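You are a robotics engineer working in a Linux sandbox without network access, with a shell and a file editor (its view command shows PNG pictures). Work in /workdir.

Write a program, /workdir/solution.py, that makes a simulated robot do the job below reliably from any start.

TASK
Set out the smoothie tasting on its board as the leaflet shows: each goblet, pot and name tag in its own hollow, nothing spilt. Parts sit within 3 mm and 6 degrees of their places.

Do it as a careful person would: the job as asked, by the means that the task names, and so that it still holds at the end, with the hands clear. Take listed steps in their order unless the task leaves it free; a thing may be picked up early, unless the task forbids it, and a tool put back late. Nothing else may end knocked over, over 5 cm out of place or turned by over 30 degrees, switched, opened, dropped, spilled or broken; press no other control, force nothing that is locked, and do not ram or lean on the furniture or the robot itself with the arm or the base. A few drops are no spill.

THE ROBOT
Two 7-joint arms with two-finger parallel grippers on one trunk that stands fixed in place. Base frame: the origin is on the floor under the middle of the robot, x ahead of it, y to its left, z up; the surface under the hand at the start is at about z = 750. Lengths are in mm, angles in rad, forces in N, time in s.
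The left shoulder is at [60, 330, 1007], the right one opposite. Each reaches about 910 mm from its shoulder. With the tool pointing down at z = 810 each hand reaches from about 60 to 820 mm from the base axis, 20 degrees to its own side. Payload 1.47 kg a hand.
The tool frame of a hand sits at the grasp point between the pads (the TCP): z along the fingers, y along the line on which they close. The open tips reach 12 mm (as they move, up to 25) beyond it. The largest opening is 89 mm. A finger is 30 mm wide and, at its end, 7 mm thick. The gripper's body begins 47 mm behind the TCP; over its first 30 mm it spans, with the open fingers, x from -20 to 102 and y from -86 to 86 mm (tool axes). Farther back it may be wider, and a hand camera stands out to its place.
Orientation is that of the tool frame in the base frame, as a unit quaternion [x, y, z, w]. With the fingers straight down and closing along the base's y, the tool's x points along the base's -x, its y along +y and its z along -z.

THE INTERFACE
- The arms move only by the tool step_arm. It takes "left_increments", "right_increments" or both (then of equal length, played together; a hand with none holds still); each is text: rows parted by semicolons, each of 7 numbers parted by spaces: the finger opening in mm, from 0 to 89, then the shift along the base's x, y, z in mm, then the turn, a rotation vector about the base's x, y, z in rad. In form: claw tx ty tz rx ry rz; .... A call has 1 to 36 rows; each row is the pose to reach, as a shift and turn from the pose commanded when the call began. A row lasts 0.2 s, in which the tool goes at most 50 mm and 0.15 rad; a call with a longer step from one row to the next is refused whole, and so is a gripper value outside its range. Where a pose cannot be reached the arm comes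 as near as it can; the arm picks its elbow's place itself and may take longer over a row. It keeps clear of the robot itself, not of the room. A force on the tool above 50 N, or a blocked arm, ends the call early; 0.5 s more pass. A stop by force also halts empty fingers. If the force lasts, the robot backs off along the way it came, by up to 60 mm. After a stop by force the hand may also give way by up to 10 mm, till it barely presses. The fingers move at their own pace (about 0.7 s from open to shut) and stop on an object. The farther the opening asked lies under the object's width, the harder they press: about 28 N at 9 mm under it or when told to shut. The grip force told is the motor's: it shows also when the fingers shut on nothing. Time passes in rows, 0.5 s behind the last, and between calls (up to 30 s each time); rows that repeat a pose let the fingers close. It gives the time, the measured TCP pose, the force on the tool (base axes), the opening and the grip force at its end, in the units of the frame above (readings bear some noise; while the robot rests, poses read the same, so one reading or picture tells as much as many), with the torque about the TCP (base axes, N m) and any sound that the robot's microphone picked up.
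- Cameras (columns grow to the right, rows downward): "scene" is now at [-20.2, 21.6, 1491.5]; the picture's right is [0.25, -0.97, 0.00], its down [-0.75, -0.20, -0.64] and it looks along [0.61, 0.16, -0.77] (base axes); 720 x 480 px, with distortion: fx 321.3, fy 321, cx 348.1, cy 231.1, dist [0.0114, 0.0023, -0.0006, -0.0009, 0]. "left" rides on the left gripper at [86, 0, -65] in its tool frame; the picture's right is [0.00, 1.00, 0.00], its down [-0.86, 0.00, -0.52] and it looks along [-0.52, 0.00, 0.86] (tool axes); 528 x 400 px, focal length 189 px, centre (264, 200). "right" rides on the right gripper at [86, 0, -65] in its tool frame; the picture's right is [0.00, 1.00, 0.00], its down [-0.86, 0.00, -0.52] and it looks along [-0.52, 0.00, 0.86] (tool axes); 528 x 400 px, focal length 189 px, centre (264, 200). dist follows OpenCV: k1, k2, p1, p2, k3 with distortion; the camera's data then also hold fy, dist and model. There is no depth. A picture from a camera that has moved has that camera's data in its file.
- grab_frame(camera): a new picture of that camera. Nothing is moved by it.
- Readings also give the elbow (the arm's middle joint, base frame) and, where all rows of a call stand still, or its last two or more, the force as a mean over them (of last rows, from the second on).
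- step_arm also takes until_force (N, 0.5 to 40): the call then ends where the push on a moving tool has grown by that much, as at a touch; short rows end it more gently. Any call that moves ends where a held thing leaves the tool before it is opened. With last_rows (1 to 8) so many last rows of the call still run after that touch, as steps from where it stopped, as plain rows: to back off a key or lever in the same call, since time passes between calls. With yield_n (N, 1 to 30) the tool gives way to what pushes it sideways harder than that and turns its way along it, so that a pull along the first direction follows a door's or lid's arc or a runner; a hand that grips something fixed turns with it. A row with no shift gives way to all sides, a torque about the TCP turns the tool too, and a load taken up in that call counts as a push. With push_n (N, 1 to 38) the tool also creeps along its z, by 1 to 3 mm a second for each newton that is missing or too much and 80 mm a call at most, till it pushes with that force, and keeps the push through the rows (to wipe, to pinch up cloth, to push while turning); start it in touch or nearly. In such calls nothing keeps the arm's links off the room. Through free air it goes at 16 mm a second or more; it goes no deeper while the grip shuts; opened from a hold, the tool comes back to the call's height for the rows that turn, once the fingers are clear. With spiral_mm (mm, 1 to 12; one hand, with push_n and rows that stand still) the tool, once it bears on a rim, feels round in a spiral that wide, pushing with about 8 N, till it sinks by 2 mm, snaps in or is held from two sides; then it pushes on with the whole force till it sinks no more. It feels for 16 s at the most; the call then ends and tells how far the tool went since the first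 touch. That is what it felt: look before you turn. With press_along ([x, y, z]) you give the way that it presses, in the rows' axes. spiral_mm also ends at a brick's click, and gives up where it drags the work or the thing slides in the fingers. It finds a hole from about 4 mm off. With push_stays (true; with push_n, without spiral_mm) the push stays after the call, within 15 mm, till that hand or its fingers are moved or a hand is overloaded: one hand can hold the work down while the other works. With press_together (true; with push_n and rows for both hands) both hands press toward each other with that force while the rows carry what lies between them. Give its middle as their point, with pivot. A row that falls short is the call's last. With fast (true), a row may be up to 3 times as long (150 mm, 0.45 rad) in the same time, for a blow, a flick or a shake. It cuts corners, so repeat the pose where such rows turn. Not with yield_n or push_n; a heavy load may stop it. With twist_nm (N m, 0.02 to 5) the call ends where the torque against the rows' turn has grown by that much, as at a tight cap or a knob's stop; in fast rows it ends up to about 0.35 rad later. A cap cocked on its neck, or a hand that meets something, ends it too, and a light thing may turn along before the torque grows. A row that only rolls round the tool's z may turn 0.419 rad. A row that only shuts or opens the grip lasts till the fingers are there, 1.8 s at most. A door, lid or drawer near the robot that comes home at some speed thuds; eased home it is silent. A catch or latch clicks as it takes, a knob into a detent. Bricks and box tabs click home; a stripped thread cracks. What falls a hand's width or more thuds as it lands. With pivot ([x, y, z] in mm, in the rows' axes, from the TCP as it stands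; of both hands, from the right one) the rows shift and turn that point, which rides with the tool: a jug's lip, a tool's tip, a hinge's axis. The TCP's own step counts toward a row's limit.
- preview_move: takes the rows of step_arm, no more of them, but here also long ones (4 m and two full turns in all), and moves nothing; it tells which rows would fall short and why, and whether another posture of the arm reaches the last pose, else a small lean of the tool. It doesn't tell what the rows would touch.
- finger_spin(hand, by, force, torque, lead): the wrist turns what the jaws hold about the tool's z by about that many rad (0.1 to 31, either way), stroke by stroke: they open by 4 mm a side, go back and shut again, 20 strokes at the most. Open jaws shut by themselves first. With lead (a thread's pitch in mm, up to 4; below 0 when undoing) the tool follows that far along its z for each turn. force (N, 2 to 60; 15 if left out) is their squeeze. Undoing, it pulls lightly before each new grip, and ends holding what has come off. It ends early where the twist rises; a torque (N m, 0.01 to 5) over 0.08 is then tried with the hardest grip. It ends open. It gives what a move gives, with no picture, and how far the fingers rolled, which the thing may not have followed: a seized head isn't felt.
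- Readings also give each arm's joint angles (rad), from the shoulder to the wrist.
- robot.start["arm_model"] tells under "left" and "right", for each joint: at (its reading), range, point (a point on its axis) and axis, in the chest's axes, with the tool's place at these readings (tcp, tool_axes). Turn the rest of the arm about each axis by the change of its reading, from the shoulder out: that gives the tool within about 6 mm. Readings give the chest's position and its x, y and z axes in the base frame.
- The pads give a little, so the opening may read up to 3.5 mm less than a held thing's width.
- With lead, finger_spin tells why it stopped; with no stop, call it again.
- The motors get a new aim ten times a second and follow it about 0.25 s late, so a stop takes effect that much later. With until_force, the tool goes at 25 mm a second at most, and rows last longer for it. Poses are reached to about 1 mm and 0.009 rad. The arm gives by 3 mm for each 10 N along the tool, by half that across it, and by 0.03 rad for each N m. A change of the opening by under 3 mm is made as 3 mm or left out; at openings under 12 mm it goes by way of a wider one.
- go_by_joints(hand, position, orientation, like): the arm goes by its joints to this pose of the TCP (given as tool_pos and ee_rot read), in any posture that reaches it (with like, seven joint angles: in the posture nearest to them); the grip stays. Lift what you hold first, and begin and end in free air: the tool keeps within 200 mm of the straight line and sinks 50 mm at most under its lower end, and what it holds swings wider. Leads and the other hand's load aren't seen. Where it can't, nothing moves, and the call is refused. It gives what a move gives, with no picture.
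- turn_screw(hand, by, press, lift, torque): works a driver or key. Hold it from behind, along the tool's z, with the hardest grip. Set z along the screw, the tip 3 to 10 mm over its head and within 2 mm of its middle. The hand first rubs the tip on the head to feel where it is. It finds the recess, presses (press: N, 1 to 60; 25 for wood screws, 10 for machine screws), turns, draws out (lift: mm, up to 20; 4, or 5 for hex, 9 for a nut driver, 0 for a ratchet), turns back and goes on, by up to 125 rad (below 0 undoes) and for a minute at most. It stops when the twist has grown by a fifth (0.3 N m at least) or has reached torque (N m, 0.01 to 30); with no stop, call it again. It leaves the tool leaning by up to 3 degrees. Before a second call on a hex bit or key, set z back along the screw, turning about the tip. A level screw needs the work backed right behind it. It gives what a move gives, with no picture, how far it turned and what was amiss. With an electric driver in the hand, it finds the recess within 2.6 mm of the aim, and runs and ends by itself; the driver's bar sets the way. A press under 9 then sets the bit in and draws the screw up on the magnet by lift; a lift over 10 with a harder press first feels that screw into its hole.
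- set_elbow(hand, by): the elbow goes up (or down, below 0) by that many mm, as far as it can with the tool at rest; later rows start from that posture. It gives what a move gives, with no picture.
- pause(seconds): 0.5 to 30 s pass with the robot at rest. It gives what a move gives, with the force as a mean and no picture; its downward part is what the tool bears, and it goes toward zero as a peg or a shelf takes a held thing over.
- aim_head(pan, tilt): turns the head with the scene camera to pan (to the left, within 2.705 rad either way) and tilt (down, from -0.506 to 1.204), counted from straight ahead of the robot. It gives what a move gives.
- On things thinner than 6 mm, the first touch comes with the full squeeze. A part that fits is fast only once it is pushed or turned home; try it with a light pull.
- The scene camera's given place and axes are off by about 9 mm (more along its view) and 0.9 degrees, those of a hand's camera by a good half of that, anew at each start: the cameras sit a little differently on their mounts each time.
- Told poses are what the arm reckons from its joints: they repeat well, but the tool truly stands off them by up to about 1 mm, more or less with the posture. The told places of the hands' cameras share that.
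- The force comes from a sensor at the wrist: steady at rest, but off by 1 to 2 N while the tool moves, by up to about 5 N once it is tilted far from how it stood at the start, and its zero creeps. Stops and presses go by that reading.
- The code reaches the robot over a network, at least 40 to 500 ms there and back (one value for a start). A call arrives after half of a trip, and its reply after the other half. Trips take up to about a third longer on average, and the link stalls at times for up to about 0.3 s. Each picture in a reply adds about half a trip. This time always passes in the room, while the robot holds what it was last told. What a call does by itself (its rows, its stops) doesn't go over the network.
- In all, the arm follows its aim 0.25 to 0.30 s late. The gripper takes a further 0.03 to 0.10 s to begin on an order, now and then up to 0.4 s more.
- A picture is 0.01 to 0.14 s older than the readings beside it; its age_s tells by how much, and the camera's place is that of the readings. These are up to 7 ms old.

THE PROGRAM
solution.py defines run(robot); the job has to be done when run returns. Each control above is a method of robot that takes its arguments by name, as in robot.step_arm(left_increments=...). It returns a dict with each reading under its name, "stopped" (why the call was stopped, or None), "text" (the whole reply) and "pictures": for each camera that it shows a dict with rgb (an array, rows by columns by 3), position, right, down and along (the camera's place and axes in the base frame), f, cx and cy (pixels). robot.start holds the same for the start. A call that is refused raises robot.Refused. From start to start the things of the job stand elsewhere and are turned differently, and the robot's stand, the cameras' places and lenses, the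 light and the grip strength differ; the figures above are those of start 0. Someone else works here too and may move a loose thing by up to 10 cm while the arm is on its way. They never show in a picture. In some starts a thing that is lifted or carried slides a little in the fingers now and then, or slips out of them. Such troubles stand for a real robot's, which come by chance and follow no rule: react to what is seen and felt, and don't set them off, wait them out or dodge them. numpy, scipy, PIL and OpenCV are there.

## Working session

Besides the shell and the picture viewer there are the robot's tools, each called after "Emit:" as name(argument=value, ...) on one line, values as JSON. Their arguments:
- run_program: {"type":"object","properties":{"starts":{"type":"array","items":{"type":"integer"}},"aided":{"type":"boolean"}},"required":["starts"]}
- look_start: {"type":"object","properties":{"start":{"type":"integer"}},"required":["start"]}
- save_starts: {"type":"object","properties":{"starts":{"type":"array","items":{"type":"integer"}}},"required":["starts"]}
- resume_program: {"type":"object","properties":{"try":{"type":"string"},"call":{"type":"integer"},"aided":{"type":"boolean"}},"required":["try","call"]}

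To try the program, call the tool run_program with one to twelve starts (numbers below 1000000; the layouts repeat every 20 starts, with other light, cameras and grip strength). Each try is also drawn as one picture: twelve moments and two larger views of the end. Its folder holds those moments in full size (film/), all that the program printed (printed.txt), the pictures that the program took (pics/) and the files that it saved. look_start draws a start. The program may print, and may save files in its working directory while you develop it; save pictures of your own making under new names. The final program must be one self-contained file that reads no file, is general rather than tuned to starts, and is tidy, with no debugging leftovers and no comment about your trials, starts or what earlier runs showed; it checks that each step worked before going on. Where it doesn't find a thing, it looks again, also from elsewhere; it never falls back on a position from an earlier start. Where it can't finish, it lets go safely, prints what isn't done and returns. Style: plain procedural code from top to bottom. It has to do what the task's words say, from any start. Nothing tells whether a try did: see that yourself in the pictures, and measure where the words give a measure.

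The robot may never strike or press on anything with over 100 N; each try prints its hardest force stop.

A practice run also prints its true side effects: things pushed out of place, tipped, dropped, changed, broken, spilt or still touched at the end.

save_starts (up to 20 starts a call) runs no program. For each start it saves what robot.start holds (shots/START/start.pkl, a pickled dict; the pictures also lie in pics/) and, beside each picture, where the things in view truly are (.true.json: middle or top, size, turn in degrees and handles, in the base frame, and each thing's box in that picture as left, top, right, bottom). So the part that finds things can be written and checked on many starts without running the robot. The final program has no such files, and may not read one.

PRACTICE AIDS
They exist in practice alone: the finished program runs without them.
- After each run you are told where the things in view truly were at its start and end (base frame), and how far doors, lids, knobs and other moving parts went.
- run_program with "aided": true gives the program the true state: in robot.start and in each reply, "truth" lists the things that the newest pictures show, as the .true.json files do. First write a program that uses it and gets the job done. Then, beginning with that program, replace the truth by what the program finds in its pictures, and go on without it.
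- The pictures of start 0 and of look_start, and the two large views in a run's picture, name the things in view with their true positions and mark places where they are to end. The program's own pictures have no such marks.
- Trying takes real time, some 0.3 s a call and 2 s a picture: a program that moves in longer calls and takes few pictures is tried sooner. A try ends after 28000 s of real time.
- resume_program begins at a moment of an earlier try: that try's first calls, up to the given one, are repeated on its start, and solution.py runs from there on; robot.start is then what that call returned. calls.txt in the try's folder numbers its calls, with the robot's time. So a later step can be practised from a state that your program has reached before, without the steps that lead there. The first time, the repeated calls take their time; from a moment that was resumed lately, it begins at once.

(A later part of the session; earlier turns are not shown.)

```bash
cd /workdir; ls; cat core.py
```

```text
aided.py
aided2.py
cal1.py
cal2.py
cal3.py
cam.py
core.py
data.py
ed.py
mont.py
mot.py
mounts.pkl
mounts2.pkl
pics
reach.py
runs
shots
show.py
solution.py
start0
t1.py
t10.py
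t11.py
t2.py
t3.py
t4.py
t5.py
t6.py
t7.py
t8.py
t9.py
tail.py
tr.py
v1.py
v2.py
vis.py
"""Set out the smoothie tasting: goblets, then pots, then name tags, each in its own hollow.

Lengths are in mm and angles in degrees. A pose is a 4 x 4 matrix in the base frame. A part's
origin is the middle of its foot, the board's the middle of its top. A part is (kind, colour).
"""
from itertools import product
from types import SimpleNamespace

import cv2
import numpy as np
from scipy.ndimage import gaussian_filter1d
from scipy.optimize import least_squares
from scipy.spatial.transform import Rotation

# The leaflet's layout on the board, in the leaflet's order: a row per kind, a column per colour.
ROWS = {'goblet': 50, 'pot': -16, 'tag': -64}
COLUMNS = {'red': 105, 'blue': 35, 'green': -35, 'yellow': -105}
PARTS = list(product(ROWS, COLUMNS))

# Heights of the surfaces, and the board's measures.
TRAY_FLOOR = 754
BOARD_TOP = 773
HOLLOW_DEPTH = 10
BOARD_HALF = np.array([85, 145])

# The parts' measures and how they are handled; heights count from the part's foot.
HEIGHT = {'goblet': 105, 'pot': 30, 'tag': 44}
WIDTH = {'goblet': 51, 'pot': 41.5, 'tag': 46}
PAD_HEIGHT = {'goblet': 63, 'pot': 30, 'tag': 32}
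TIP_HEIGHT = {'goblet': 52, 'pot': 14, 'tag': 21}
CARRY_LEVEL = {'goblet': 886, 'pot': 822, 'tag': 825}

# The robot.
SIDE = {'left': 1, 'right': -1}
UPPER_ARM, FOREARM, SHOULDER_OFFSET, WRIST_TO_TCP = 297.7, 351.2, 76, 246.5
EASY_STRETCH, FULL_STRETCH = 630, 644
TIP_REACH = 23
TRAVEL_LEVEL = 950

UP = np.array([0.0, 0.0, 1.0])


# ---------------------------------------------------------------- poses

def frame(position, turn=(0, 0, 0)):
    """A pose from a position and a rotation vector."""
    pose = np.eye(4)
    pose[:3, :3] = Rotation.from_rotvec(turn, degrees=True).as_matrix()
    pose[:3, 3] = position
    return pose


def pointing_down(position, yaw=0, lean=0):
    """A tool pose with the fingers down; the hand faces along yaw and its tips lean that way."""
    return frame(position, yaw * UP) @ frame(0, (0, 180 - lean, 0))


def shifted(pose, shift):
    return frame(shift) @ pose


def at_level(pose, level):
    return shifted(pose, (level - pose[2, 3]) * UP)


def varied(pose, change, pivot=0):
    """The pose shifted by change[:3] and turned by change[3:], about a point on its own z."""
    return pose @ frame(change[:3] + pivot * UP, change[3:]) @ frame(-pivot * UP)


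def yaw_of(pose):
    return np.degrees(np.arctan2(-pose[0, 1], pose[1, 1]))


def turn_between(start, end):
    return Rotation.from_matrix(end[:3, :3] @ start[:3, :3].T).as_rotvec(degrees=True)


def apart(one, other):
    """The horizontal distance between two poses."""
    return np.linalg.norm(one[:2, 3] - other[:2, 3])


def into(pose, points):
    """Points of the base frame in the pose's own frame."""
    return (points - pose[:3, 3]) @ pose[:3, :3]


# ---------------------------------------------------------------- pictures

def make_view(picture, mount=np.zeros(6)):
    """A picture with its camera's pose, corrected by how the camera sits on its mount."""
    axes = Rotation.from_matrix(np.array([picture['right'], picture['down'], picture['along']]).T)
    return SimpleNamespace(
        rgb=picture['rgb'].astype(np.float32),
        pose=varied(frame(picture['position'], axes.as_rotvec(degrees=True)), mount),
        focal=np.array([picture['f'], picture.get('fy', picture['f'])]),
        centre=np.array([picture['cx'], picture['cy']]) - 0.5,
        dist=picture.get('dist'))


def project(view, points):
    local = into(view.pose, points)
    flat = np.clip(local[..., :2] / np.maximum(local[..., 2:], 1e-3), -5, 5)
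    if view.dist is not None:
        k1, k2, p1, p2, k3 = view.dist
        r2 = (flat ** 2).sum(-1, keepdims=True)
        flat = flat * (1 + k1 * r2 + k2 * r2 ** 2 + k3 * r2 ** 3 + 2 * flat @ [[p2], [p1]]) + r2 * [p2, p1]
    return flat * view.focal + view.centre


def in_picture(view, pixels):
    return ((pixels > 4) & (pixels < np.array(view.rgb.shape[1::-1]) - 5)).all(-1)


def sample(view, pixels):
    pixels = pixels.astype(np.float32)
    return cv2.remap(view.rgb, pixels[..., 0], pixels[..., 1], cv2.INTER_CUBIC,
                     borderMode=cv2.BORDER_REPLICATE).clip(0, 255)


def tint(rgb, colour, floor=0.0):
    """How strongly each pixel shows the colour."""
    r, g, b = np.moveaxis(rgb, -1, 0)
    if colour == 'wood':
        return (g - b / 4) / 255
    if colour == 'red':
        lead = np.minimum(r - b, r - 2 * g + b)
    elif colour == 'blue':
        lead = np.minimum(b - r, 2 * (b - g))
    elif colour == 'green':
        lead = 1.5 * np.minimum(g - r + 10, g - b)
    else:
        lead = g - b - abs(r - g) / 2
    return np.clip(lead / (np.maximum(np.maximum(r, g), b) + 45), floor, 0.6)


# ---------------------------------------------------------------- rough search by colour

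def pattern(kind, x, y):
    """A thing seen from above, as layers of (height, where its colour is, where it is not)."""
    r = np.hypot(x, y)
    if kind == 'goblet':
        return [(102, abs(r - 21.5) < 2, (abs(r - 29) < 2) | (abs(r - 13) < 2)),
                (2, abs(r - 17) < 4, abs(r - 29) < 3)]
    if kind == 'pot':
        return [(29, abs(r - 20) < 1.5, (abs(r - 27) < 2) | (r < 11))]
    if kind == 'tag':
        outside = np.maximum(abs(x) - 3, abs(y) - 23)
        return [(43, outside < 0, abs(outside - 6) < 2.5)]
    outside = np.maximum(abs(x) - BOARD_HALF[0], abs(y) - BOARD_HALF[1])
    slots = np.min([np.maximum(abs(x - ROWS['tag']) - 4, abs(y - column) - 24) for column in COLUMNS.values()], 0)
    return [(0, abs(outside + 6) < 5, abs(outside - 8) < 7), (0, abs(slots - 6) < 3, slots < 0)]


def search(views, thing, around, reach, yaws=(0,), count=1):
    """The best matches of an upright thing within reach of a point, at that point's level: (score, pose)."""
    kind, colour = thing
    cell, half = (3, 180) if kind == 'board' else (2, 36)
    ky, kx = np.meshgrid(*[np.arange(-half, half + 1, cell)] * 2)
    dy, dx = np.meshgrid(*[np.arange(-half - reach, half + reach + 1, cell)] * 2)
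    grid = np.stack([dx, dy, 0 * dx], -1) + around
    layers = []
    for height, _, _ in pattern(kind, kx, ky):
        pixels = [project(view, grid + height * UP) for view in views]
        seen = np.array([in_picture(view, p) for view, p in zip(views, pixels)])
        tints = np.array([tint(sample(view, p), colour) for view, p in zip(views, pixels)])
        layers.append(((tints * seen).sum(0) / np.maximum(seen.sum(0), 1)).astype(np.float32))
    scores = []
    for yaw in yaws:
        c, s = np.cos(np.radians(yaw)), np.sin(np.radians(yaw))
        kernels = [on / on.sum() - off / off.sum() for _, on, off in pattern(kind, c * kx + s * ky, c * ky - s * kx)]
        scores.append(np.mean([cv2.filter2D(layer, -1, kernel) for layer, kernel in zip(layers, kernels)], 0))
    score = np.where(np.hypot(dx, dy) <= reach, np.max(scores, 0), -1)
    matches = []
    for _ in range(count):
        peak = np.unravel_index(score.argmax(), score.shape)
        matches.append((score[peak], frame(grid[peak], yaws[np.argmax([s[peak] for s in scores])] * UP)))
        score[np.hypot(dx - dx[peak], dy - dy[peak]) < 8] = -1
    return matches


# ---------------------------------------------------------------- exact fit by edges

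def arc(radius, height, first, last, side=1):
    """Outline points on a level circle, each as (point, direction away from the colour, tangent)."""
    angles = np.radians(np.arange(first, last + 1, 10))
    out = np.stack([np.cos(angles), np.sin(angles), 0 * angles], 1)
    return np.stack([radius * out + height * UP, side * out, np.cross(UP, out)], 1)


def line(start, end, out):
    """Outline points on a straight edge, in the form that arc gives."""
    length = np.linalg.norm(np.subtract(end, start))
    return np.array([[point, out, np.subtract(end, start) / length]
                     for point in np.linspace(start, end, int(length / 3) + 1)])


def outline(kind, eye):
    """The edges of a thing's colour that show from the eye, both in the thing's own frame."""
    near = np.degrees(np.arctan2(eye[1], eye[0]))
    far = near + 180
    if kind == 'goblet':
        edges = [arc(22.3, 104.6, far - 85, far + 85), arc(22.3, 100.9, near - 75, near + 75),
                 arc(19.6, 104.6, near - 65, near + 65, -1), arc(19.6, 100.9, far - 55, far + 55, -1),
                 arc(22.1, 0, near - 80, near + 80),
                 arc(22.1, 2.5, near + 90, near + 120), arc(22.1, 2.5, near - 120, near - 90)]
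    elif kind == 'pot':
        edges = [arc(20.55, 30, far - 110, far + 110), arc(18.2, 30, near - 70, near + 70, -1),
                 arc(15.5, 0, near - 60, near + 60)]
    elif kind == 'tag':
        x = 3 * np.sign(eye[0])
        edges = [line([-x, -20, 43.9], [-x, 20, 43.9], UP), line([x, -20, 0.8], [x, 20, 0.8], -UP),
                 line([x, -17, 41], [x, 17, 41], -UP), line([x, -17, 15], [x, 17, 15], UP)]
        for s in (-1, 1):
            edges += [line([x, 22.65 * s, 12], [x, 22.65 * s, 42], [0, s, 0]),
                      line([x, 20 * s, 17], [x, 20 * s, 38], [0, -s, 0])]
    else:
        x, y = BOARD_HALF
        edges = [line([x * s, 10 - y, 0], [x * s, y - 10, 0], [s, 0, 0]) for s in (-1, 1)]
        edges += [line([10 - x, y * s, 0], [x - 10, y * s, 0], [0, s, 0]) for s in (-1, 1)]
    return np.concatenate(edges)


def placed(shape, pose):
    """An outline in the base frame."""
    turned = shape @ pose[:3, :3].T
    turned[:, 0] += pose[:3, 3]
    return turned


def find_edges(view, shape, colour, window):
    """For each outline point the edge within `window` pixels across it: (pixels, normals, found)."""
    pixels = project(view, shape[:, 0])
    along = project(view, shape[:, 0] + 0.1 * shape[:, 2]) - pixels
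    along /= np.linalg.norm(along, axis=1, keepdims=True) + 1e-9
    normals = along[:, ::-1] * [1, -1]
    outward = project(view, shape[:, 0] + 0.1 * shape[:, 1]) - pixels
    normals *= np.sign((outward * normals).sum(1, keepdims=True))
    steps = np.arange(-window - 3, window + 3.1, 0.5)
    across = pixels[:, None] + steps[:, None] * normals[:, None]
    profile = np.mean([sample(view, across + k * along[:, None]) for k in (-1, 0, 1)], 0)
    steps = steps[6:-6]
    slope = np.linalg.norm(gaussian_filter1d(profile, 1.2, axis=1, order=1), axis=2)[:, 6:-6]
    if colour == 'wood':  # any edge counts but that of a dark finger
        light = profile.max(2)
        slope *= np.minimum(light[:, :-12], light[:, 12:]) > 0.4 * light.max(1, keepdims=True)
    else:  # an edge counts where the colour ends
        shade = tint(profile, colour, -0.1)
        slope *= np.clip((shade[:, 3:-9] - shade[:, 9:-3]) / 0.12, 0, 1)
    peak = (slope * np.exp(-0.5 * (steps / window) ** 2))[:, 1:-1].argmax(1) + 1
    before, at, after = np.take_along_axis(slope, peak[:, None] + [-1, 0, 1], 1).T
    shift = steps[peak] + 0.25 * np.clip((after - before) / np.maximum(2 * at - before - after, 1e-6), -2, 2)
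    found = (at > 2.5) & (at >= 0.95 * np.maximum(before, after)) & in_picture(view, pixels)
    return pixels + shift[:, None] * normals, normals, found


def adjust(model, spread, colour, windows):
    """Fit the changes that model() turns into (view, outline) pairs; spread is their expected size.

    Returns the changes and the quality: the share of the outline that lies on an edge.
    """
    def misses(change):
        return np.concatenate([((project(view, shape[:, 0]) - pixels) * normals).sum(1)[found]
                               for (view, shape), (pixels, normals, found) in zip(model(change), edges)])

    def costs(change):
        miss, scale = misses(change), 0.2 + 0.15 * window
        return np.r_[np.sign(miss) * scale * np.sqrt(np.log1p((miss / scale) ** 2)), change / spread]

    change = np.zeros(len(spread))
    for window in windows:
        edges = [find_edges(view, shape, colour, window) for view, shape in model(change)]
        change = least_squares(costs, change, x_scale=spread, ftol=1e-3).x
    shown = sum(in_picture(view, project(view, shape[:, 0])).sum() for view, shape in model(change))
    return change, (abs(misses(change)) < 1).sum() / max(shown, 40)


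def fit(view, thing, pose, spread, windows, sunk=False):
    """A thing's pose, refined in one view, and the fit's quality. A sunk thing's foot is hidden."""
    kind, colour = thing
    shape = outline(kind, into(pose, view.pose[:3, 3]))
    if sunk:
        shape = shape[shape[:, 0, 2] > HOLLOW_DEPTH]
    pivot = PAD_HEIGHT.get(kind, 0)
    change, quality = adjust(lambda change: [(view, placed(shape, varied(pose, change, pivot)))],
                             np.array(spread, float), colour, windows)
    return varied(pose, change, pivot), quality


def fit_mount(pictures, board):
    """From several pictures of the board by one hand: (its camera's mount, the board's pose, quality)."""
    views = [make_view(picture) for picture in pictures]
    told = [view.pose for view in views]
    _, board = search(views, ('board', 'wood'), board[:3, 3], 60, yaw_of(board) + np.arange(-6, 7, 2))[0]
    shape = outline('board', UP)

    def model(change):
        for view, pose in zip(views, told):
            view.pose = varied(pose, change[:6])
        edges = placed(shape, varied(board, change[6:]))
        return [(view, edges) for view in views]

    spread = np.array([8, 8, 8, 1, 1, 1, 20, 20, 0.7, 0.02, 0.02, 5])
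    change, quality = adjust(model, spread, 'wood', (10, 7, 4, 2, 2))
    return change[:6], varied(board, change[6:]), quality


# ---------------------------------------------------------------- what stands where

def look(job):
    return make_view(job.robot.grab_frame(camera=job.hand)['pictures'][job.hand], job.mounts[job.hand])


def hollow(job, part):
    """The pose of a part that sits in its place."""
    return job.board @ frame([ROWS[part[0]], COLUMNS[part[1]], -HOLLOW_DEPTH])


def is_seated(job, part, pose):
    goal = hollow(job, part)
    turned = part[0] == 'tag' and abs(yaw_of(pose) - yaw_of(goal)) > 6
    return apart(pose, goal) < 3 and pose[2, 3] < goal[2, 3] + 4.5 and not turned


def floor_under(job, kind, pose):
    """The level at which a part of this kind would stand at this spot."""
    if any(apart(pose, hollow(job, (kind, colour))) < 25 for colour in COLUMNS):
        return BOARD_TOP - HOLLOW_DEPTH
    return BOARD_TOP if (abs(into(job.board, pose[:3, 3])[:2]) < BOARD_HALF).all() else TRAY_FLOOR


def track_board(job, view):
    """Update the board's pose, seeking it anew if it has been moved. Tells whether it was seen."""
    thing, spread = ('board', 'wood'), [2, 2, 0.7, 0.02, 0.02, 0.5]
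    board, quality = fit(view, thing, job.board, spread, (4, 2, 2))
    if quality < 0.5:
< truncated lines 375-450 >
...nd, pose)
    along = span @ pose[:3, 2]
    return np.hypot(np.linalg.norm(span - along * pose[:3, 2]) - SHOULDER_OFFSET, along)


def wrist_roll(hand, pose):
    """How far the last joint stands from its stop for a tool pose."""
    x, y, _ = wrist(hand, pose)
    return (SIDE[hand] * (yaw_of(pose) - np.degrees(np.arctan2(y, x))) + 90) % 360 - 90


def within_reach(hand, pose):
    """The pose, drawn toward the shoulder as far as needed."""
    inward = wrist(hand, pose) * [-1, -1, 0]
    while stretch(hand, pose) > EASY_STRETCH:
        pose = shifted(pose, 0.01 * inward)
    return pose


def elbow_up(hand, pose):
    """Rough joint angles (rad) for a tool pose, with the elbow straight above the arm's line."""
    x, y, z = wrist(hand, pose)
    out = np.hypot(x, y) - SHOULDER_OFFSET
    span = min(np.hypot(out, z), UPPER_ARM + FOREARM - 1)
    at_shoulder = np.arccos((UPPER_ARM ** 2 + span ** 2 - FOREARM ** 2) / (2 * UPPER_ARM * span))
    at_elbow = np.arccos((UPPER_ARM ** 2 + FOREARM ** 2 - span ** 2) / (2 * UPPER_ARM * FOREARM))
    shoulder = np.pi / 2 - np.arctan2(z, out) - at_shoulder - 0.177
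    elbow = np.pi - at_elbow + 0.4
    roll = np.clip(np.radians(wrist_roll(hand, pose) - 180), -3, 3)
    return [float(a) for a in (-SIDE[hand] * np.arctan2(y, x), shoulder, 0, elbow, 0, np.pi - shoulder - elbow, roll)]


def step(job, shifts, turns, **options):
    """Play rows on the working hand. Tells whether they ran to their end."""
    rows = '; '.join(' '.join('%.4f' % value for value in (job.opening, *shift, *np.radians(turn)))
                     for shift, turn in zip(shifts, turns))
    job.reading = job.robot.step_arm(**{job.hand + '_increments': rows}, **options)
    return not job.reading['stopped']


def glide(job, *poses, speed=200):
    """Move the tool through the poses, starting and ending softly so that nothing slops over."""
    start = tool(job)
    corners = np.array([pose[:3, 3] - start[:3, 3] for pose in (start, *poses)])
    marks = np.r_[0, np.cumsum(np.linalg.norm(np.diff(corners, axis=0), axis=1) + 1e-6)]
    turn = turn_between(start, poses[-1])
    count = int(np.clip(np.ceil(max(8 * marks[-1] / speed, np.linalg.norm(turn) / 5)), 2, 36))
    shares = (1 - np.cos(np.pi * np.arange(1, count + 1) / count)) / 2
    shifts = np.stack([np.interp(shares * marks[-1], marks, axis) for axis in corners.T], 1)
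    return step(job, shifts, shares[:, None] * turn)


def rise(job, level):
    return tool(job)[2, 3] > level - 2 or glide(job, at_level(tool(job), level), speed=180)


def feel_down(job, depth, stride):
    """Lower the tool until it touches something. Tells whether it did."""
    shifts = -np.linspace(0, depth, int(np.clip(np.ceil(depth / stride), 1, 36)) + 1)[1:, None] * UP
    return not step(job, shifts, 0 * shifts, until_force=3)


def set_fingers(job, opening):
    job.opening = opening
    step(job, np.zeros((2, 3)), np.zeros((2, 3)))


def swing(job, pose):
    """Take the empty hand high above the table to a pose, and its arm into an easy posture."""
    rise(job, TRAVEL_LEVEL)
    try:
        job.reading = job.robot.go_by_joints(hand=job.hand, position=pose[:3, 3].tolist(), like=elbow_up(job.hand, pose),
                                             orientation=Rotation.from_matrix(pose[:3, :3]).as_quat().tolist())
    except job.robot.Refused:
        glide(job, pose)


def park(job):
    swing(job, pointing_down([300, 430 * SIDE[job.hand], 1000], 50 * SIDE[job.hand]))


def visit(job, hand, pose):
    """Bring a hand, wide open, as near to a high pose as it reaches; the other hand makes way."""
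    if hand != job.hand:
        park(job)
        job.hand = hand
    rise(job, TRAVEL_LEVEL)
    job.opening = 89
    swing(job, within_reach(hand, pose))
    if job.reading[hand + '_width'] < 85:
        set_fingers(job, 89)


# ---------------------------------------------------------------- getting ready

def calibrate(job, hand):
    """Learn how a hand's camera sits, and where the board lies, from three views of it."""
    for ahead in (0, -40):
        spots = [(-10, 950, 90 * SIDE[hand], 0), (-30, 900, 0, -15), (20, 870, 0, 10)]
        poses = [pointing_down([job.board[0, 3] + ahead + dx, job.board[1, 3], z], yaw, lean) for dx, z, yaw, lean in spots]
        visit(job, hand, poses[0])
        pictures = []
        for pose in poses:
            glide(job, within_reach(hand, pose), speed=250)
            pictures.append(job.robot.grab_frame(camera=hand)['pictures'][hand])
        mount, board, quality = fit_mount(pictures, job.board)
        if quality > 0.6:
            job.mounts[hand], job.board = mount, board
            return True
    return False


def survey(job, hand, ahead=20, aside=270):
    """Look over the table on a hand's side of the board for the parts that are not yet found."""
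    pose = pointing_down([job.board[0, 3] + ahead, job.board[1, 3] + SIDE[hand] * aside, 975])
    yaw = SIDE[hand] * max(0, 20 - wrist_roll(hand, pose))
    visit(job, hand, pointing_down(pose[:3, 3], yaw))
    scan(job, [part for part in PARTS if part not in job.parts])


def get_ready(job):
    """Find the board from the head, then calibrate each hand on it and survey that hand's side."""
    for job.hand in ('left', 'right'):
        park(job)
    for pan in (None, 0.0, 0.5, -0.5):
        if pan is not None:
            job.reading = job.robot.aim_head(pan=pan, tilt=0.9)
        view = make_view(job.robot.grab_frame(camera='scene')['pictures']['scene'])
        score, job.board = search([view], ('board', 'wood'), [500, 0, BOARD_TOP], 450, np.arange(-44, 45, 4))[0]
        for hand in ('right', 'left'):
            if score > 0.08 and hand not in job.mounts and calibrate(job, hand):
                survey(job, hand)
        if len(job.mounts) == 2:
            return True
        park(job)
    return False


def hunt(job, part):
    """Look for a missing part from one place after another. Tells whether it was found."""
    hands = sorted(SIDE, key=lambda hand: hand != job.hand)
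    for spots in ([(20, 270), (120, 330)], [(-90, 270), (0, 0), (60, 150), (20, 450)]):
        for hand, (ahead, aside) in product(hands, spots):
            if part not in job.parts:
                survey(job, hand, ahead, aside)
        hands.reverse()
    return part in job.parts


# ---------------------------------------------------------------- picking a part

def skin(kind, pose):
    """Points on a standing part's outside."""
    angles = np.radians(np.arange(0, 360, 15))
    ring = np.stack([np.cos(angles), np.sin(angles), 0 * angles], 1) * WIDTH[kind] / 2
    if kind == 'tag':
        ring[:, 0] = 3 * np.sign(ring[:, 0])
    points = np.concatenate([ring + height * UP for height in np.linspace(10, HEIGHT[kind], 6)])
    return points @ pose[:3, :3].T + pose[:3, 3]


def clearance(pose, opening, points):
    """The least distance from the points to the pads, the knuckles and the body of a hand."""
    local = into(pose, points)
    boxes = [([0, 0, 2], [15, opening / 2 + 10, 22]), ([0, 0, -34], [18, opening / 2 + 22, 14]), ([41, 0, -97], [61, 86, 50])]
    gaps = np.array([abs(local - middle) - half for middle, half in boxes])
    return (np.linalg.norm(np.maximum(gaps, 0), axis=2) + np.minimum(gaps.max(2), 0)).min(initial=100)


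def plan_grasp(job, part):
    """The hand, the grip (the tool in the part's frame), the part's yaw and the opening that suit best.

    A round part has no yaw of its own; it is given the one from which the hand can best take it.
    """
    kind = part[0]
    source, goal = job.parts[part], hollow(job, part)
    others = np.concatenate([np.empty((0, 3))] + [skin(p[0], pose) for p, pose in job.parts.items() if p != part])
    yaws = [yaw_of(source)] if kind == 'tag' else np.arange(-90, 91, 15)
    plans = []
    for hand, lean, yaw in product(SIDE, range(0, 26, 5), yaws):
        facing = 90 * SIDE[hand] if kind == 'goblet' else 0
        tip = (TIP_HEIGHT[kind] + 15 * np.sin(np.radians(lean))) * UP
        grip = pointing_down(tip, facing, lean) @ frame(-TIP_REACH * UP)
        ends = [frame(source[:3, 3], yaw * UP), goal]
        pick = ends[0] @ grip
        strain = max(max(stretch(hand, end @ grip) - EASY_STRETCH,
                         stretch(hand, at_level(end, CARRY_LEVEL[kind]) @ grip) - FULL_STRETCH) for end in ends)
        roll = wrist_roll(hand, pick)
        cost = lean + abs(yaw) / 5 + 2 * (hand != job.hand) + 5 * max(0, strain) + 2 * max(0, 3 - roll, roll - 180)
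        if cost < 300:
            for spare in (20, 12):
                tight = max(0, 10 - clearance(pick, WIDTH[kind] + spare, others))
                plans.append((cost + tight ** 2 + (20 - spare), hand, grip, yaw, WIDTH[kind] + spare))
    if not plans:
        return None
    _, hand, grip, yaw, opening = min(plans, key=lambda plan: plan[0])
    return SimpleNamespace(hand=hand, grip=grip, yaw=yaw, opening=opening)


def grasp_pose(job, part, plan):
    yaw = yaw_of(job.parts[part]) if part[0] == 'tag' else plan.yaw
    return frame(job.parts[part][:3, 3], yaw * UP) @ plan.grip


def stayed(job, part, tolerance):
    """Look at a part again. Tells whether it stands where it was last seen."""
    before = job.parts[part]
    return locate(job, look(job), part, before, 30, least=0.7) and apart(before, job.parts[part]) < tolerance


def is_holding(job, part):
    return abs(job.reading[job.hand + '_width'] - WIDTH[part[0]]) < 3.5


def pick(job, part, plan):
    """Close the fingers on a part, looking at every stage. Tells whether they hold it."""
    drop = HEIGHT[part[0]] - TIP_HEIGHT[part[0]] + 22
    job.opening = plan.opening
    for tolerance in (6, 1):
        hover = shifted(grasp_pose(job, part, plan), drop * UP)
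        if not (glide(job, hover) and stayed(job, part, tolerance)):
            return False
    if feel_down(job, tool(job)[2, 3] - grasp_pose(job, part, plan)[2, 3], 5) or not stayed(job, part, 3):
        return False
    set_fingers(job, 0)
    if not is_holding(job, part):
        set_fingers(job, plan.opening)
        return False
    pose = grasp_pose(job, part, plan) @ np.linalg.inv(plan.grip)
    centred = shifted(pose, -into(tool(job), pose[:3, 3] + PAD_HEIGHT[part[0]] * UP)[1] * tool(job)[:3, 1])
    job.grip = np.linalg.inv(centred) @ tool(job)
    return True


# ---------------------------------------------------------------- placing a part

def carry(job, part, goal):
    """Lift the held part and take it above a goal; pots and tags pass in front of the goblets."""
    level = CARRY_LEVEL[part[0]]
    if not (rise(job, level + job.grip[2, 3]) and is_holding(job, part)):
        return False
    here, there = tool(job), at_level(goal, level) @ job.grip
    corner = here
    if part[0] != 'goblet':
        corner = shifted(here, [min(0, there[0, 3] - here[0, 3]), 0, 0])
    return glide(job, corner, there) and is_holding(job, part)


def line_up(job, part, nudge):
    """Bring the held part upright just above its hollow, by what one picture shows of both."""
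    for tries_left in range(5, -1, -1):
        view = look(job)
        pose = find_held(job, view, part)
        if pose is None or not track_board(job, view):
            return False
        goal = hollow(job, part) @ frame([*nudge, HOLLOW_DEPTH + 10])
        miss, turn = apart(pose, goal), np.linalg.norm(turn_between(pose, goal))
        slack = 1 if tries_left > 2 else 2
        if miss < 0.6 * slack and turn < 1.5 * slack and pose[2, 3] < goal[2, 3] + 6:
            return True
        if miss > 15 and not carry(job, part, goal):
            return False
        target = goal @ job.grip
        if not (glide(job, at_level(target, max(target[2, 3], tool(job)[2, 3])), target, speed=120) and is_holding(job, part)):
            return False
    return False


def insert(job, part):
    """Lower the held part into its hollow. If it lands on the rim, lift it and try a little aside."""
    for nudge in [(0, 0), (0, 0), (-1.5, 0), (1.5, 0), (0, -1.5), (0, 1.5), (-3, 0), (3, 0)]:
        if not line_up(job, part, nudge):
            return False
        above = tool(job)[2, 3]
        touched = feel_down(job, above - (hollow(job, part) @ job.grip)[2, 3] + 5, 2)
        pose = find_held(job, look(job), part, sunk=True)
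        if touched and pose is not None and pose[2, 3] < hollow(job, part)[2, 3] + 4.5:
            return True
        if not (rise(job, above + 2) and is_holding(job, part)):
            return False
    return False


def let_go(job, part):
    """Open the fingers a little and draw them straight up, clear of the part."""
    set_fingers(job, WIDTH[part[0]] + 10)
    rise(job, tool(job)[2, 3] + HEIGHT[part[0]] - TIP_HEIGHT[part[0]] + 22)


def put_back(job, part, source):
    """Set a part that could not be placed down where it was taken from."""
    carry(job, part, source)
    if job.reading[job.hand + '_width'] > 5:
        glide(job, shifted(source, 25 * UP) @ job.grip, speed=120)
        feel_down(job, 35, 2)
    let_go(job, part)


# ---------------------------------------------------------------- the job

def set_out(job, part):
    """Find a part, take it and seat it, starting over when a step fails. Tells whether it sits."""
    for _ in range(8):
        plan = plan_grasp(job, part) if hunt(job, part) else None
        if plan is None:
            return False
        above = at_level(grasp_pose(job, part, plan), max(TRAVEL_LEVEL, job.parts[part][2, 3] + HEIGHT[part[0]] + 115))
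        visit(job, plan.hand, shifted(above, above[:3, 0] * [30, 30, 0]))
        nearby = [p for p in PARTS if p == part or p not in job.done and apart(job.parts.get(p, above), above) < 220]
        if part not in scan(job, nearby):
            del job.parts[part]
            continue
        if is_seated(job, part, job.parts[part]):
            return True
        plan = plan_grasp(job, part)
        if plan is None or plan.hand != job.hand or not pick(job, part, plan):
            continue
        source = tool(job) @ np.linalg.inv(job.grip)
        if carry(job, part, hollow(job, part)) and insert(job, part):
            let_go(job, part)
            job.parts[part] = hollow(job, part)
            if stayed(job, part, 3) and is_seated(job, part, job.parts[part]):
                return True
        elif job.reading[job.hand + '_width'] > 5:
            put_back(job, part, source)
    return False


def run(robot):
    job = SimpleNamespace(robot=robot, reading=robot.start, hand='left', opening=89, grip=None,
                          mounts={}, board=None, parts={}, done=set())
    if not get_ready(job):
        print('Not done: the tasting board was not found, so nothing was set out.')
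        return
    for part in PARTS:
        if set_out(job, part):
            job.done.add(part)
    park(job)
    missing = ['the %s %s' % (colour, kind) for kind, colour in PARTS if (kind, colour) not in job.done]
    print('Not done: ' + ', '.join(missing) + '.' if missing else 'The tasting is set out.')
```

```bash
cd /workdir; grep '!!' runs/012_*/out.txt | cut -c1-220 | head -80; cat tail.py
```

```text
runs/012_start102/out.txt:141 t195 !! locate ['scan'] ('tag', 'green') True [-0.4, -3.5, -0.0] [0.64, 0.64, 0.5]
runs/012_start103/out.txt:118 t171 !! locate ['scan'] ('pot', 'red') True [0.3, 3.2, -0.1] [0.49, 0.43, 0.31]
runs/012_start103/out.txt:119 t174 !! MOVED date pot [574.0, -259.0, 769.0] -> [576.0, -229.0, 769.0] -94.0 0 ['set_out', 'pick']
runs/012_start103/out.txt:120 t174 !! failed pick 62.1
runs/012_start103/out.txt:193 t276 !! locate ['scan'] ('tag', 'blue') True [1.2, 5.7, -0.0] [0.42, 0.45, 0.41]
runs/012_start104/out.txt:145 t225 !! locate ['scan'] ('pot', 'red') False None [0.38, 0.25]
runs/012_start104/out.txt:147 t227 !! locate ['survey', 'scan'] ('pot', 'red') False None [0.49, 0.53, 0.31, 0.29]
runs/012_start104/out.txt:149 t229 !! locate ['survey', 'scan'] ('pot', 'red') False None [0.22, 0.2, 0.14]
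runs/012_start104/out.txt:202 t316 !! locate ['scan'] ('tag', 'blue') True [0.8, -4.3, -0.1] [0.49, 0.47, 0.34]
runs/012_start106/out.txt:189 t258 !! locate ['scan'] ('tag', 'blue') True [0.2, 3.8, -0.0] [0.42, 0.49, 0.39]
runs/012_start107/out.txt:145 t184 !! locate ['scan'] ('tag', 'green') True [-0.0, -4.5, 0.0] [0.63, 0.66, 0.58]
runs/012_start109/out.txt:13 t23 !! locate ['survey', 'scan'] ('pot', 'yellow') True [3.3, 0.3, 0.1] [0.94]
runs/012_start109/out.txt:137 t216 !! locate ['scan'] ('tag', 'green') True [0.9, -3.2, -0.0] [0.39, 0.39, 0.3]
runs/012_start109/out.txt:185 t284 !! locate ['scan'] ('tag', 'blue') True [0.6, -3.6, -0.1] [0.5, 0.46, 0.36]
runs/012_start11/out.txt:13 t19 !! locate ['survey', 'scan'] ('tag', 'red') True [-92.9, -99.5, 0.0] [0.21, 0.38, 0.43]
runs/012_start11/out.txt:13 t19 !! locate ['survey', 'scan'] ('tag', 'blue') True [155.7, -92.4, 0.1] [0.33, 0.29, 0.3]
runs/012_start11/out.txt:13 t19 !! locate ['survey', 'scan'] ('tag', 'yellow') True [-53.6, -97.2, 0.0] [0.22, 0.25, 0.29]
runs/012_start11/out.txt:24 t36 !! locate ['survey', 'scan'] ('tag', 'green') True [96.4, 463.1, -0.0] [0.36, 0.3, 0.29]
runs/012_start11/out.txt:74 t96 !! locate ['scan'] ('tag', 'green') True [51.0, 483.5, 0.0] [0.18, 0.47, 0.05]
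runs/012_start11/out.txt:120 t153 !! locate ['survey', 'scan'] ('pot', 'red') False None [0.18, 0.16, 0.18, 0.24]
runs/012_start11/out.txt:122 t154 !! locate ['survey', 'scan'] ('pot', 'red') False None [0.18]
runs/012_start11/out.txt:127 t161 !! locate ['scan'] ('pot', 'blue') True [-3.6, -0.6, 0.1] [0.75, 0.39, 0.33]
runs/012_start11/out.txt:127 t161 !! locate ['scan'] ('tag', 'red') True [-92.2, -90.5, 0.0] [0.36, 0.45, 0.26]
runs/012_start11/out.txt:127 t161 !! locate ['scan'] ('tag', 'blue') True [151.3, -90.9, 0.1] [0.3, 0.22, 0.32]
runs/012_start11/out.txt:127 t161 !! locate ['scan'] ('tag', 'yellow') True [-20.3, -12.7, 0.0] [0.33, 0.16, 0.17]
runs/012_start11/out.txt:154 t192 !! locate ['scan'] ('pot', 'blue') False None []
runs/012_start11/out.txt:154 t192 !! locate ['scan'] ('tag', 'red') True [-0.9, -3.9, -0.0] [0.03, 0.53, 0.03]
runs/012_start11/out.txt:154 t192 !! locate ['scan'] ('tag', 'yellow') True [-9.1, 91.4, 19.0] [0.13]
runs/012_start11/out.txt:156 t194 !! locate ['survey', 'scan'] ('pot', 'blue') True [-3.3, -0.4, 0.0] [0.86, 0.37, 0.33]
runs/012_start11/out.txt:158 t197 !! locate ['scan'] ('pot', 'blue') False None []
runs/012_start11/out.txt:162 t201 !! locate ['scan'] ('pot', 'blue') False None []
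runs/012_start11/out.txt:166 t206 !! locate ['scan'] ('pot', 'blue') False None []
runs/012_start11/out.txt:170 t211 !! locate ['scan'] ('pot', 'blue') False None []
runs/012_start11/out.txt:174 t214 !! locate ['scan'] ('pot', 'blue') False None []
runs/012_start11/out.txt:178 t218 !! locate ['scan'] ('pot', 'blue') False None []
runs/012_start11/out.txt:182 t222 !! locate ['scan'] ('pot', 'blue') False None []
runs/012_start11/out.txt:182 t222 == !! FAILED ('pot', 'blue') [222.0, -363.0, -9.0] (0, -90.0)
runs/012_start11/out.txt:184 t224 !! locate ['scan'] ('pot', 'blue') True [-3.8, -0.7, 0.0] [0.59, 0.31, 0.25]
runs/012_start11/out.txt:184 t224 !! locate ['scan'] ('tag', 'blue') True [141.9, -86.6, -0.1] [0.34, 0.39, 0.41]
runs/012_start11/out.txt:184 t224 !! locate ['scan'] ('tag', 'yellow') True [8.0, 194.6, 19.0] [0.29, 0.34, 0.3, 0.28, 0.34, 0.38]
runs/012_start11/out.txt:255 t306 !! locate ['scan'] ('tag', 'blue') False None [0.17, 0.11, 0.17]
runs/012_start11/out.txt:257 t309 !! locate ['survey', 'scan'] ('tag', 'blue') False None [0.32, 0.18, 0.14]
runs/012_start11/out.txt:259 t310 !! locate ['survey', 'scan'] ('tag', 'blue') False None [0.37, 0.16, 0.38]
runs/012_start11/out.txt:263 t317 !! locate ['survey', 'scan'] ('tag', 'blue') True [185.3, -111.9, 0.0] [0.17, 0.21, 0.3]
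runs/012_start11/out.txt:265 t319 !! locate ['scan'] ('tag', 'blue') False None [0.3, 0.17, 0.18]
runs/012_start11/out.txt:267 t320 !! locate ['survey', 'scan'] ('tag', 'blue') True [184.3, -112.9, 0.0] [0.17, 0.17, 0.34]
runs/012_start11/out.txt:269 t322 !! locate ['scan'] ('tag', 'blue') False None [0.18, 0.28, 0.22]
runs/012_start11/out.txt:271 t324 !! locate ['survey', 'scan'] ('tag', 'blue') True [185.1, -112.5, 0.0] [0.16, 0.17, 0.32]
runs/012_start11/out.txt:273 t325 !! locate ['scan'] ('tag', 'blue') True [196.7, -96.2, 0.0] [0.17, 0.33, 0.28]
runs/012_start11/out.txt:275 t327 !! locate ['pick', 'stayed'] ('tag', 'blue') True [184.6, -100.5, 0.0] [0.21, 0.2, 0.22]
runs/012_start11/out.txt:275 t327 !! failed pick 65.5
runs/012_start11/out.txt:279 t332 !! locate ['scan'] ('tag', 'blue') False None [0.21, 0.16, 0.11]
runs/012_start11/out.txt:281 t333 !! locate ['survey', 'scan'] ('tag', 'blue') True [184.8, -114.4, 0.0] [0.14, 0.36, 0.21]
runs/012_start11/out.txt:283 t335 !! locate ['scan'] ('tag', 'blue') False None [0.24, 0.25, 0.25]
runs/012_start11/out.txt:285 t336 !! locate ['survey', 'scan'] ('tag', 'blue') True [184.8, -113.1, 0.0] [0.14, 0.3, 0.18]
runs/012_start11/out.txt:287 t338 !! locate ['scan'] ('tag', 'blue') False None [0.22, 0.21, 0.18]
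runs/012_start11/out.txt:289 t339 !! locate ['survey', 'scan'] ('tag', 'blue') True [184.2, -113.5, -0.0] [0.17, 0.17, 0.37]
runs/012_start11/out.txt:291 t341 !! locate ['scan'] ('tag', 'blue') False None [0.17, 0.33, 0.2]
runs/012_start11/out.txt:291 t341 == !! FAILED ('tag', 'blue') [76.0, -270.0, -9.0] (0, -90.0)
runs/012_start11/out.txt:294 t345 !! locate ['scan'] ('tag', 'green') False None []
runs/012_start11/out.txt:296 t346 !! locate ['survey', 'scan'] ('tag', 'green') False None []
runs/012_start11/out.txt:298 t348 !! locate ['survey', 'scan'] ('tag', 'blue') True [-20.0, 720.2, -0.0] [0.39, 0.25, 0.38]
runs/012_start11/out.txt:298 t348 !! locate ['survey', 'scan'] ('tag', 'green') False None [0.22, 0.14, 0.21]
runs/012_start11/out.txt:301 t352 !! locate ['survey', 'scan'] ('tag', 'green') True [-88.6, 157.6, 19.0] [0.3, 0.25, 0.24]
runs/012_start11/out.txt:303 t354 !! locate ['scan'] ('tag', 'green') True [-106.3, 197.4, 19.0] [0.11, 0.09, 0.09]
runs/012_start11/out.txt:303 t354 !! locate ['scan'] ('tag', 'yellow') True [-34.8, 146.6, 19.0] [0.21, 0.22]
runs/012_start11/out.txt:305 t357 !! locate ['pick', 'stayed'] ('tag', 'green') True [-134.4, 196.1, 19.1] [0.26, 0.17, 0.13]
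runs/012_start11/out.txt:305 t357 !! failed pick 65.5
runs/012_start11/out.txt:309 t361 !! locate ['scan'] ('tag', 'green') False None []
runs/012_start11/out.txt:311 t364 !! locate ['survey', 'scan'] ('tag', 'green') True [-90.2, 152.6, 19.0] [0.13, 0.21, 0.22]
runs/012_start11/out.txt:313 t366 !! locate ['scan'] ('tag', 'green') True [-17.3, 179.4, 0.0] [0.37, 0.32, 0.17, 0.2]
runs/012_start11/out.txt:313 t366 !! locate ['scan'] ('tag', 'yellow') True [35.6, 79.1, -0.0] [0.34, 0.32, 0.39, 0.3, 0.32]
runs/012_start11/out.txt:314 t369 !! MOVED green-stemmed goblet [497.0, 134.0, 815.0] -> [513.0, 124.0, 820.0] -104.0 23 ['set_out', 'pick']
runs/012_start11/out.txt:314 t369 !! MOVED yellow-stemmed goblet [497.0, 64.0, 815.0] -> [517.0, 70.0, 812.0] -64.0 52 ['set_out', 'pick']
runs/012_start11/out.txt:315 t369 !! locate ['pick', 'stayed'] ('tag', 'green') True [6.5, 180.8, -0.0] [0.21, 0.21, 0.22]
runs/012_start11/out.txt:315 t369 !! failed pick 69.7
runs/012_start11/out.txt:316 t371 !! MOVED green-stemmed goblet [513.0, 124.0, 820.0] -> [495.0, 135.0, 815.0] -100.0 0 ['set_out']
runs/012_start11/out.txt:316 t371 !! MOVED yellow-stemmed goblet [517.0, 70.0, 812.0] -> [556.0, 24.0, 776.0] 114.0 92 ['set_out']
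runs/012_start11/out.txt:319 t373 !! locate ['scan'] ('tag', 'green') False None [0.21]
runs/012_start11/out.txt:319 t373 !! locate ['scan'] ('tag', 'yellow') True [-7.8, 83.4, -0.0] [0.25, 0.18, 0.29]


# ======== practice logging
import pickle, time, traceback
_CN = {'date': 'red', 'sesame': 'blue', 'mango': 'green', 'berry': 'yellow'}
_S = dict(n=0, T={}, LOG=[], clock=0, stack=[], job=None, fits=[])
_OUT = open('out.txt', 'w')
def _p(*a): print('%d t%.0f' % (_S['n'], _S['clock']), *a, file=_OUT, flush=True)
def _key(n):
    if 'goblet' in n and 'tray' not in n: return ('goblet', n.split('-')[0])
    if n.endswith('pot'): return ('pot', _CN[n.split()[0]])
    if n.endswith('tag'): return ('tag', _CN[n.split()[0]])
    return n
def _r(a, d=1): return np.round(np.asarray(a, float), d).tolist()
class _Proxy:
    def __init__(s, r): s.r = r; s.start = r.start; s.Refused = r.Refused
    def __getattr__(s, f):
        def call(**k):
            _S['n'] += 1
            try: r = getattr(s.r, f)(**k)
            except s.Refused as e: _p('!! REFUSED', f, e); raise
            _S['clock'] = r.get('clock', _S['clock'])
            for t in r.get('truth', []):
                o = _S['T'].get(_key(t['name']))
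                if o and 'carry' not in _S['stack'] and 'insert' not in _S['stack'] and 'put_back' not in _S['stack'] and (np.abs(np.subtract(o['centre'], t['centre'])).max() > 2 or abs(o['tilt'] - t['tilt']) > 3):
                    _p('!! MOVED', t['name'], o['centre'], '->', t['centre'], t['yaw'], t['tilt'], _S['stack'])
                _S['T'][_key(t['name'])] = t
            if r.get('stopped') and not ('insert' in _S['stack'] and 'as much as was asked' in r['stopped']): _p('!! STOP', _S['stack'], r['stopped'][:150])
            if f == 'grab_frame':
                j = _S['job']; pic = r['pictures'][k['camera']]
                _S['LOG'].append(dict(n=_S['n'], stack=list(_S['stack']), part=_S.get('part'), hand=k['camera'], pic=pic, truth=dict(_S['T']), mount=j.mounts.get(k['camera']), board=j.board, grip=j.grip, parts=dict(j.parts), reading={a: b for a, b in j.reading.items() if a not in ('pictures', 'truth', 'text')}))
            return r
        return call
def _wrap(name, after=None):
    f = globals()[name]
    def g(job, *a, **k):
        _S['job'] = job; _S['stack'].append(name)
        if name == 'set_out': _S['part'] = a[0]
        if name == 'locate': _S['fits'] = []
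        r = f(job, *a, **k)
        _S['stack'].pop()
        if after: after(job, r, *a, **k)
        return r
    globals()[name] = g
_fit = fit
def fit(*a, **k):
    r = _fit(*a, **k); _S['fits'].append(round(float(r[1]), 2)); return r
def _err(part, pose):
    t = _S['T'].get(part)
    return t and _r((pose @ [0, 0, HEIGHT[part[0]] / 2, 1])[:3] - t['centre'])
def _loc(job, r, view, part, *a, **k):
    e = _err(part, job.parts[part]) if r else None
    bad = not r or (e and np.abs(e[:2]).max() > 3)
    if part == _S.get('part') or (r and bad): _p('!!' if bad else '  ', 'locate', _S['stack'][1:], part, r, e, _S['fits'])
def _held(job, r, view, part, sunk=False):
    if r is None: _p('!! held not seen', part, _S['fits'][-6:]); return
    t, b = _S['T'].get(part), _S['T'].get('tasting board')
    _p('   held', 'sunk' if sunk else '', 'rel hollow', _r(r[:3, 3] - hollow(job, part)[:3, 3]), 'turn', _r(turn_between(hollow(job, part), r)), 'err', t and _r(np.array(_err(part, r)) - job.board[:3, 3] + [*b['centre'][:2], 773]), t and t['tilt'], 'q', _S['fits'][-1], 'w', job.reading[job.hand + '_width'], 'F', job.reading[job.hand + '_force'])
def _done(job, r, part):
    t, b = _S['T'].get(part), _S['T'].get('tasting board')
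    e = t and _r(np.array([*t['centre'][:2], t['foot_top_z'][0]]) - (frame([*b['centre'][:2], 773], (b['yaw'] + 90) * UP) @ [ROWS[part[0]], COLUMNS[part[1]], -10, 1])[:3])
    _p('== ' + ('ok' if r else '!! FAILED'), part, e, t and (t['tilt'], t['yaw']))
_wrap('locate', _loc); _wrap('find_held', _held); _wrap('set_out', _done)
_wrap('plan_grasp', lambda job, r, part: _p('   plan', r and (r.hand, round(float(r.yaw)), round(np.degrees(np.arccos(min(1, -r.grip[2, 2])))), r.opening)))
_wrap('calibrate', lambda job, r, h: _p('   cal' if r else '!! cal', h, r and _r(job.mounts[h]), _r(job.board[:3, 3])))
_wrap('survey', lambda job, r, *a: _p('   survey', a, len(job.parts)))
_wrap('track_board', lambda job, r, v: (not r or _S['fits'][-1] < .5) and _p('!! board', r, _S['fits'][-4:]))
for _n in ('pick', 'carry', 'insert', 'line_up'):
    _wrap(_n, lambda job, r, *a, _n=_n: r or _p('!! failed', _n, job.reading[job.hand + '_width']))
_wrap('put_back', lambda *a: _p('!! put back')); _wrap('let_go'); _wrap('stayed'); _wrap('scan')
_wrap('get_ready')
_run = run
def run(robot):
    t0 = time.process_time()
    try: _run(_Proxy(robot))
    except Exception: _p('!! CRASH', traceback.format_exc()); raise
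    finally: _p('cpu', time.process_time() - t0); pickle.dump(_S['LOG'], open('log.pkl', 'wb'))
```

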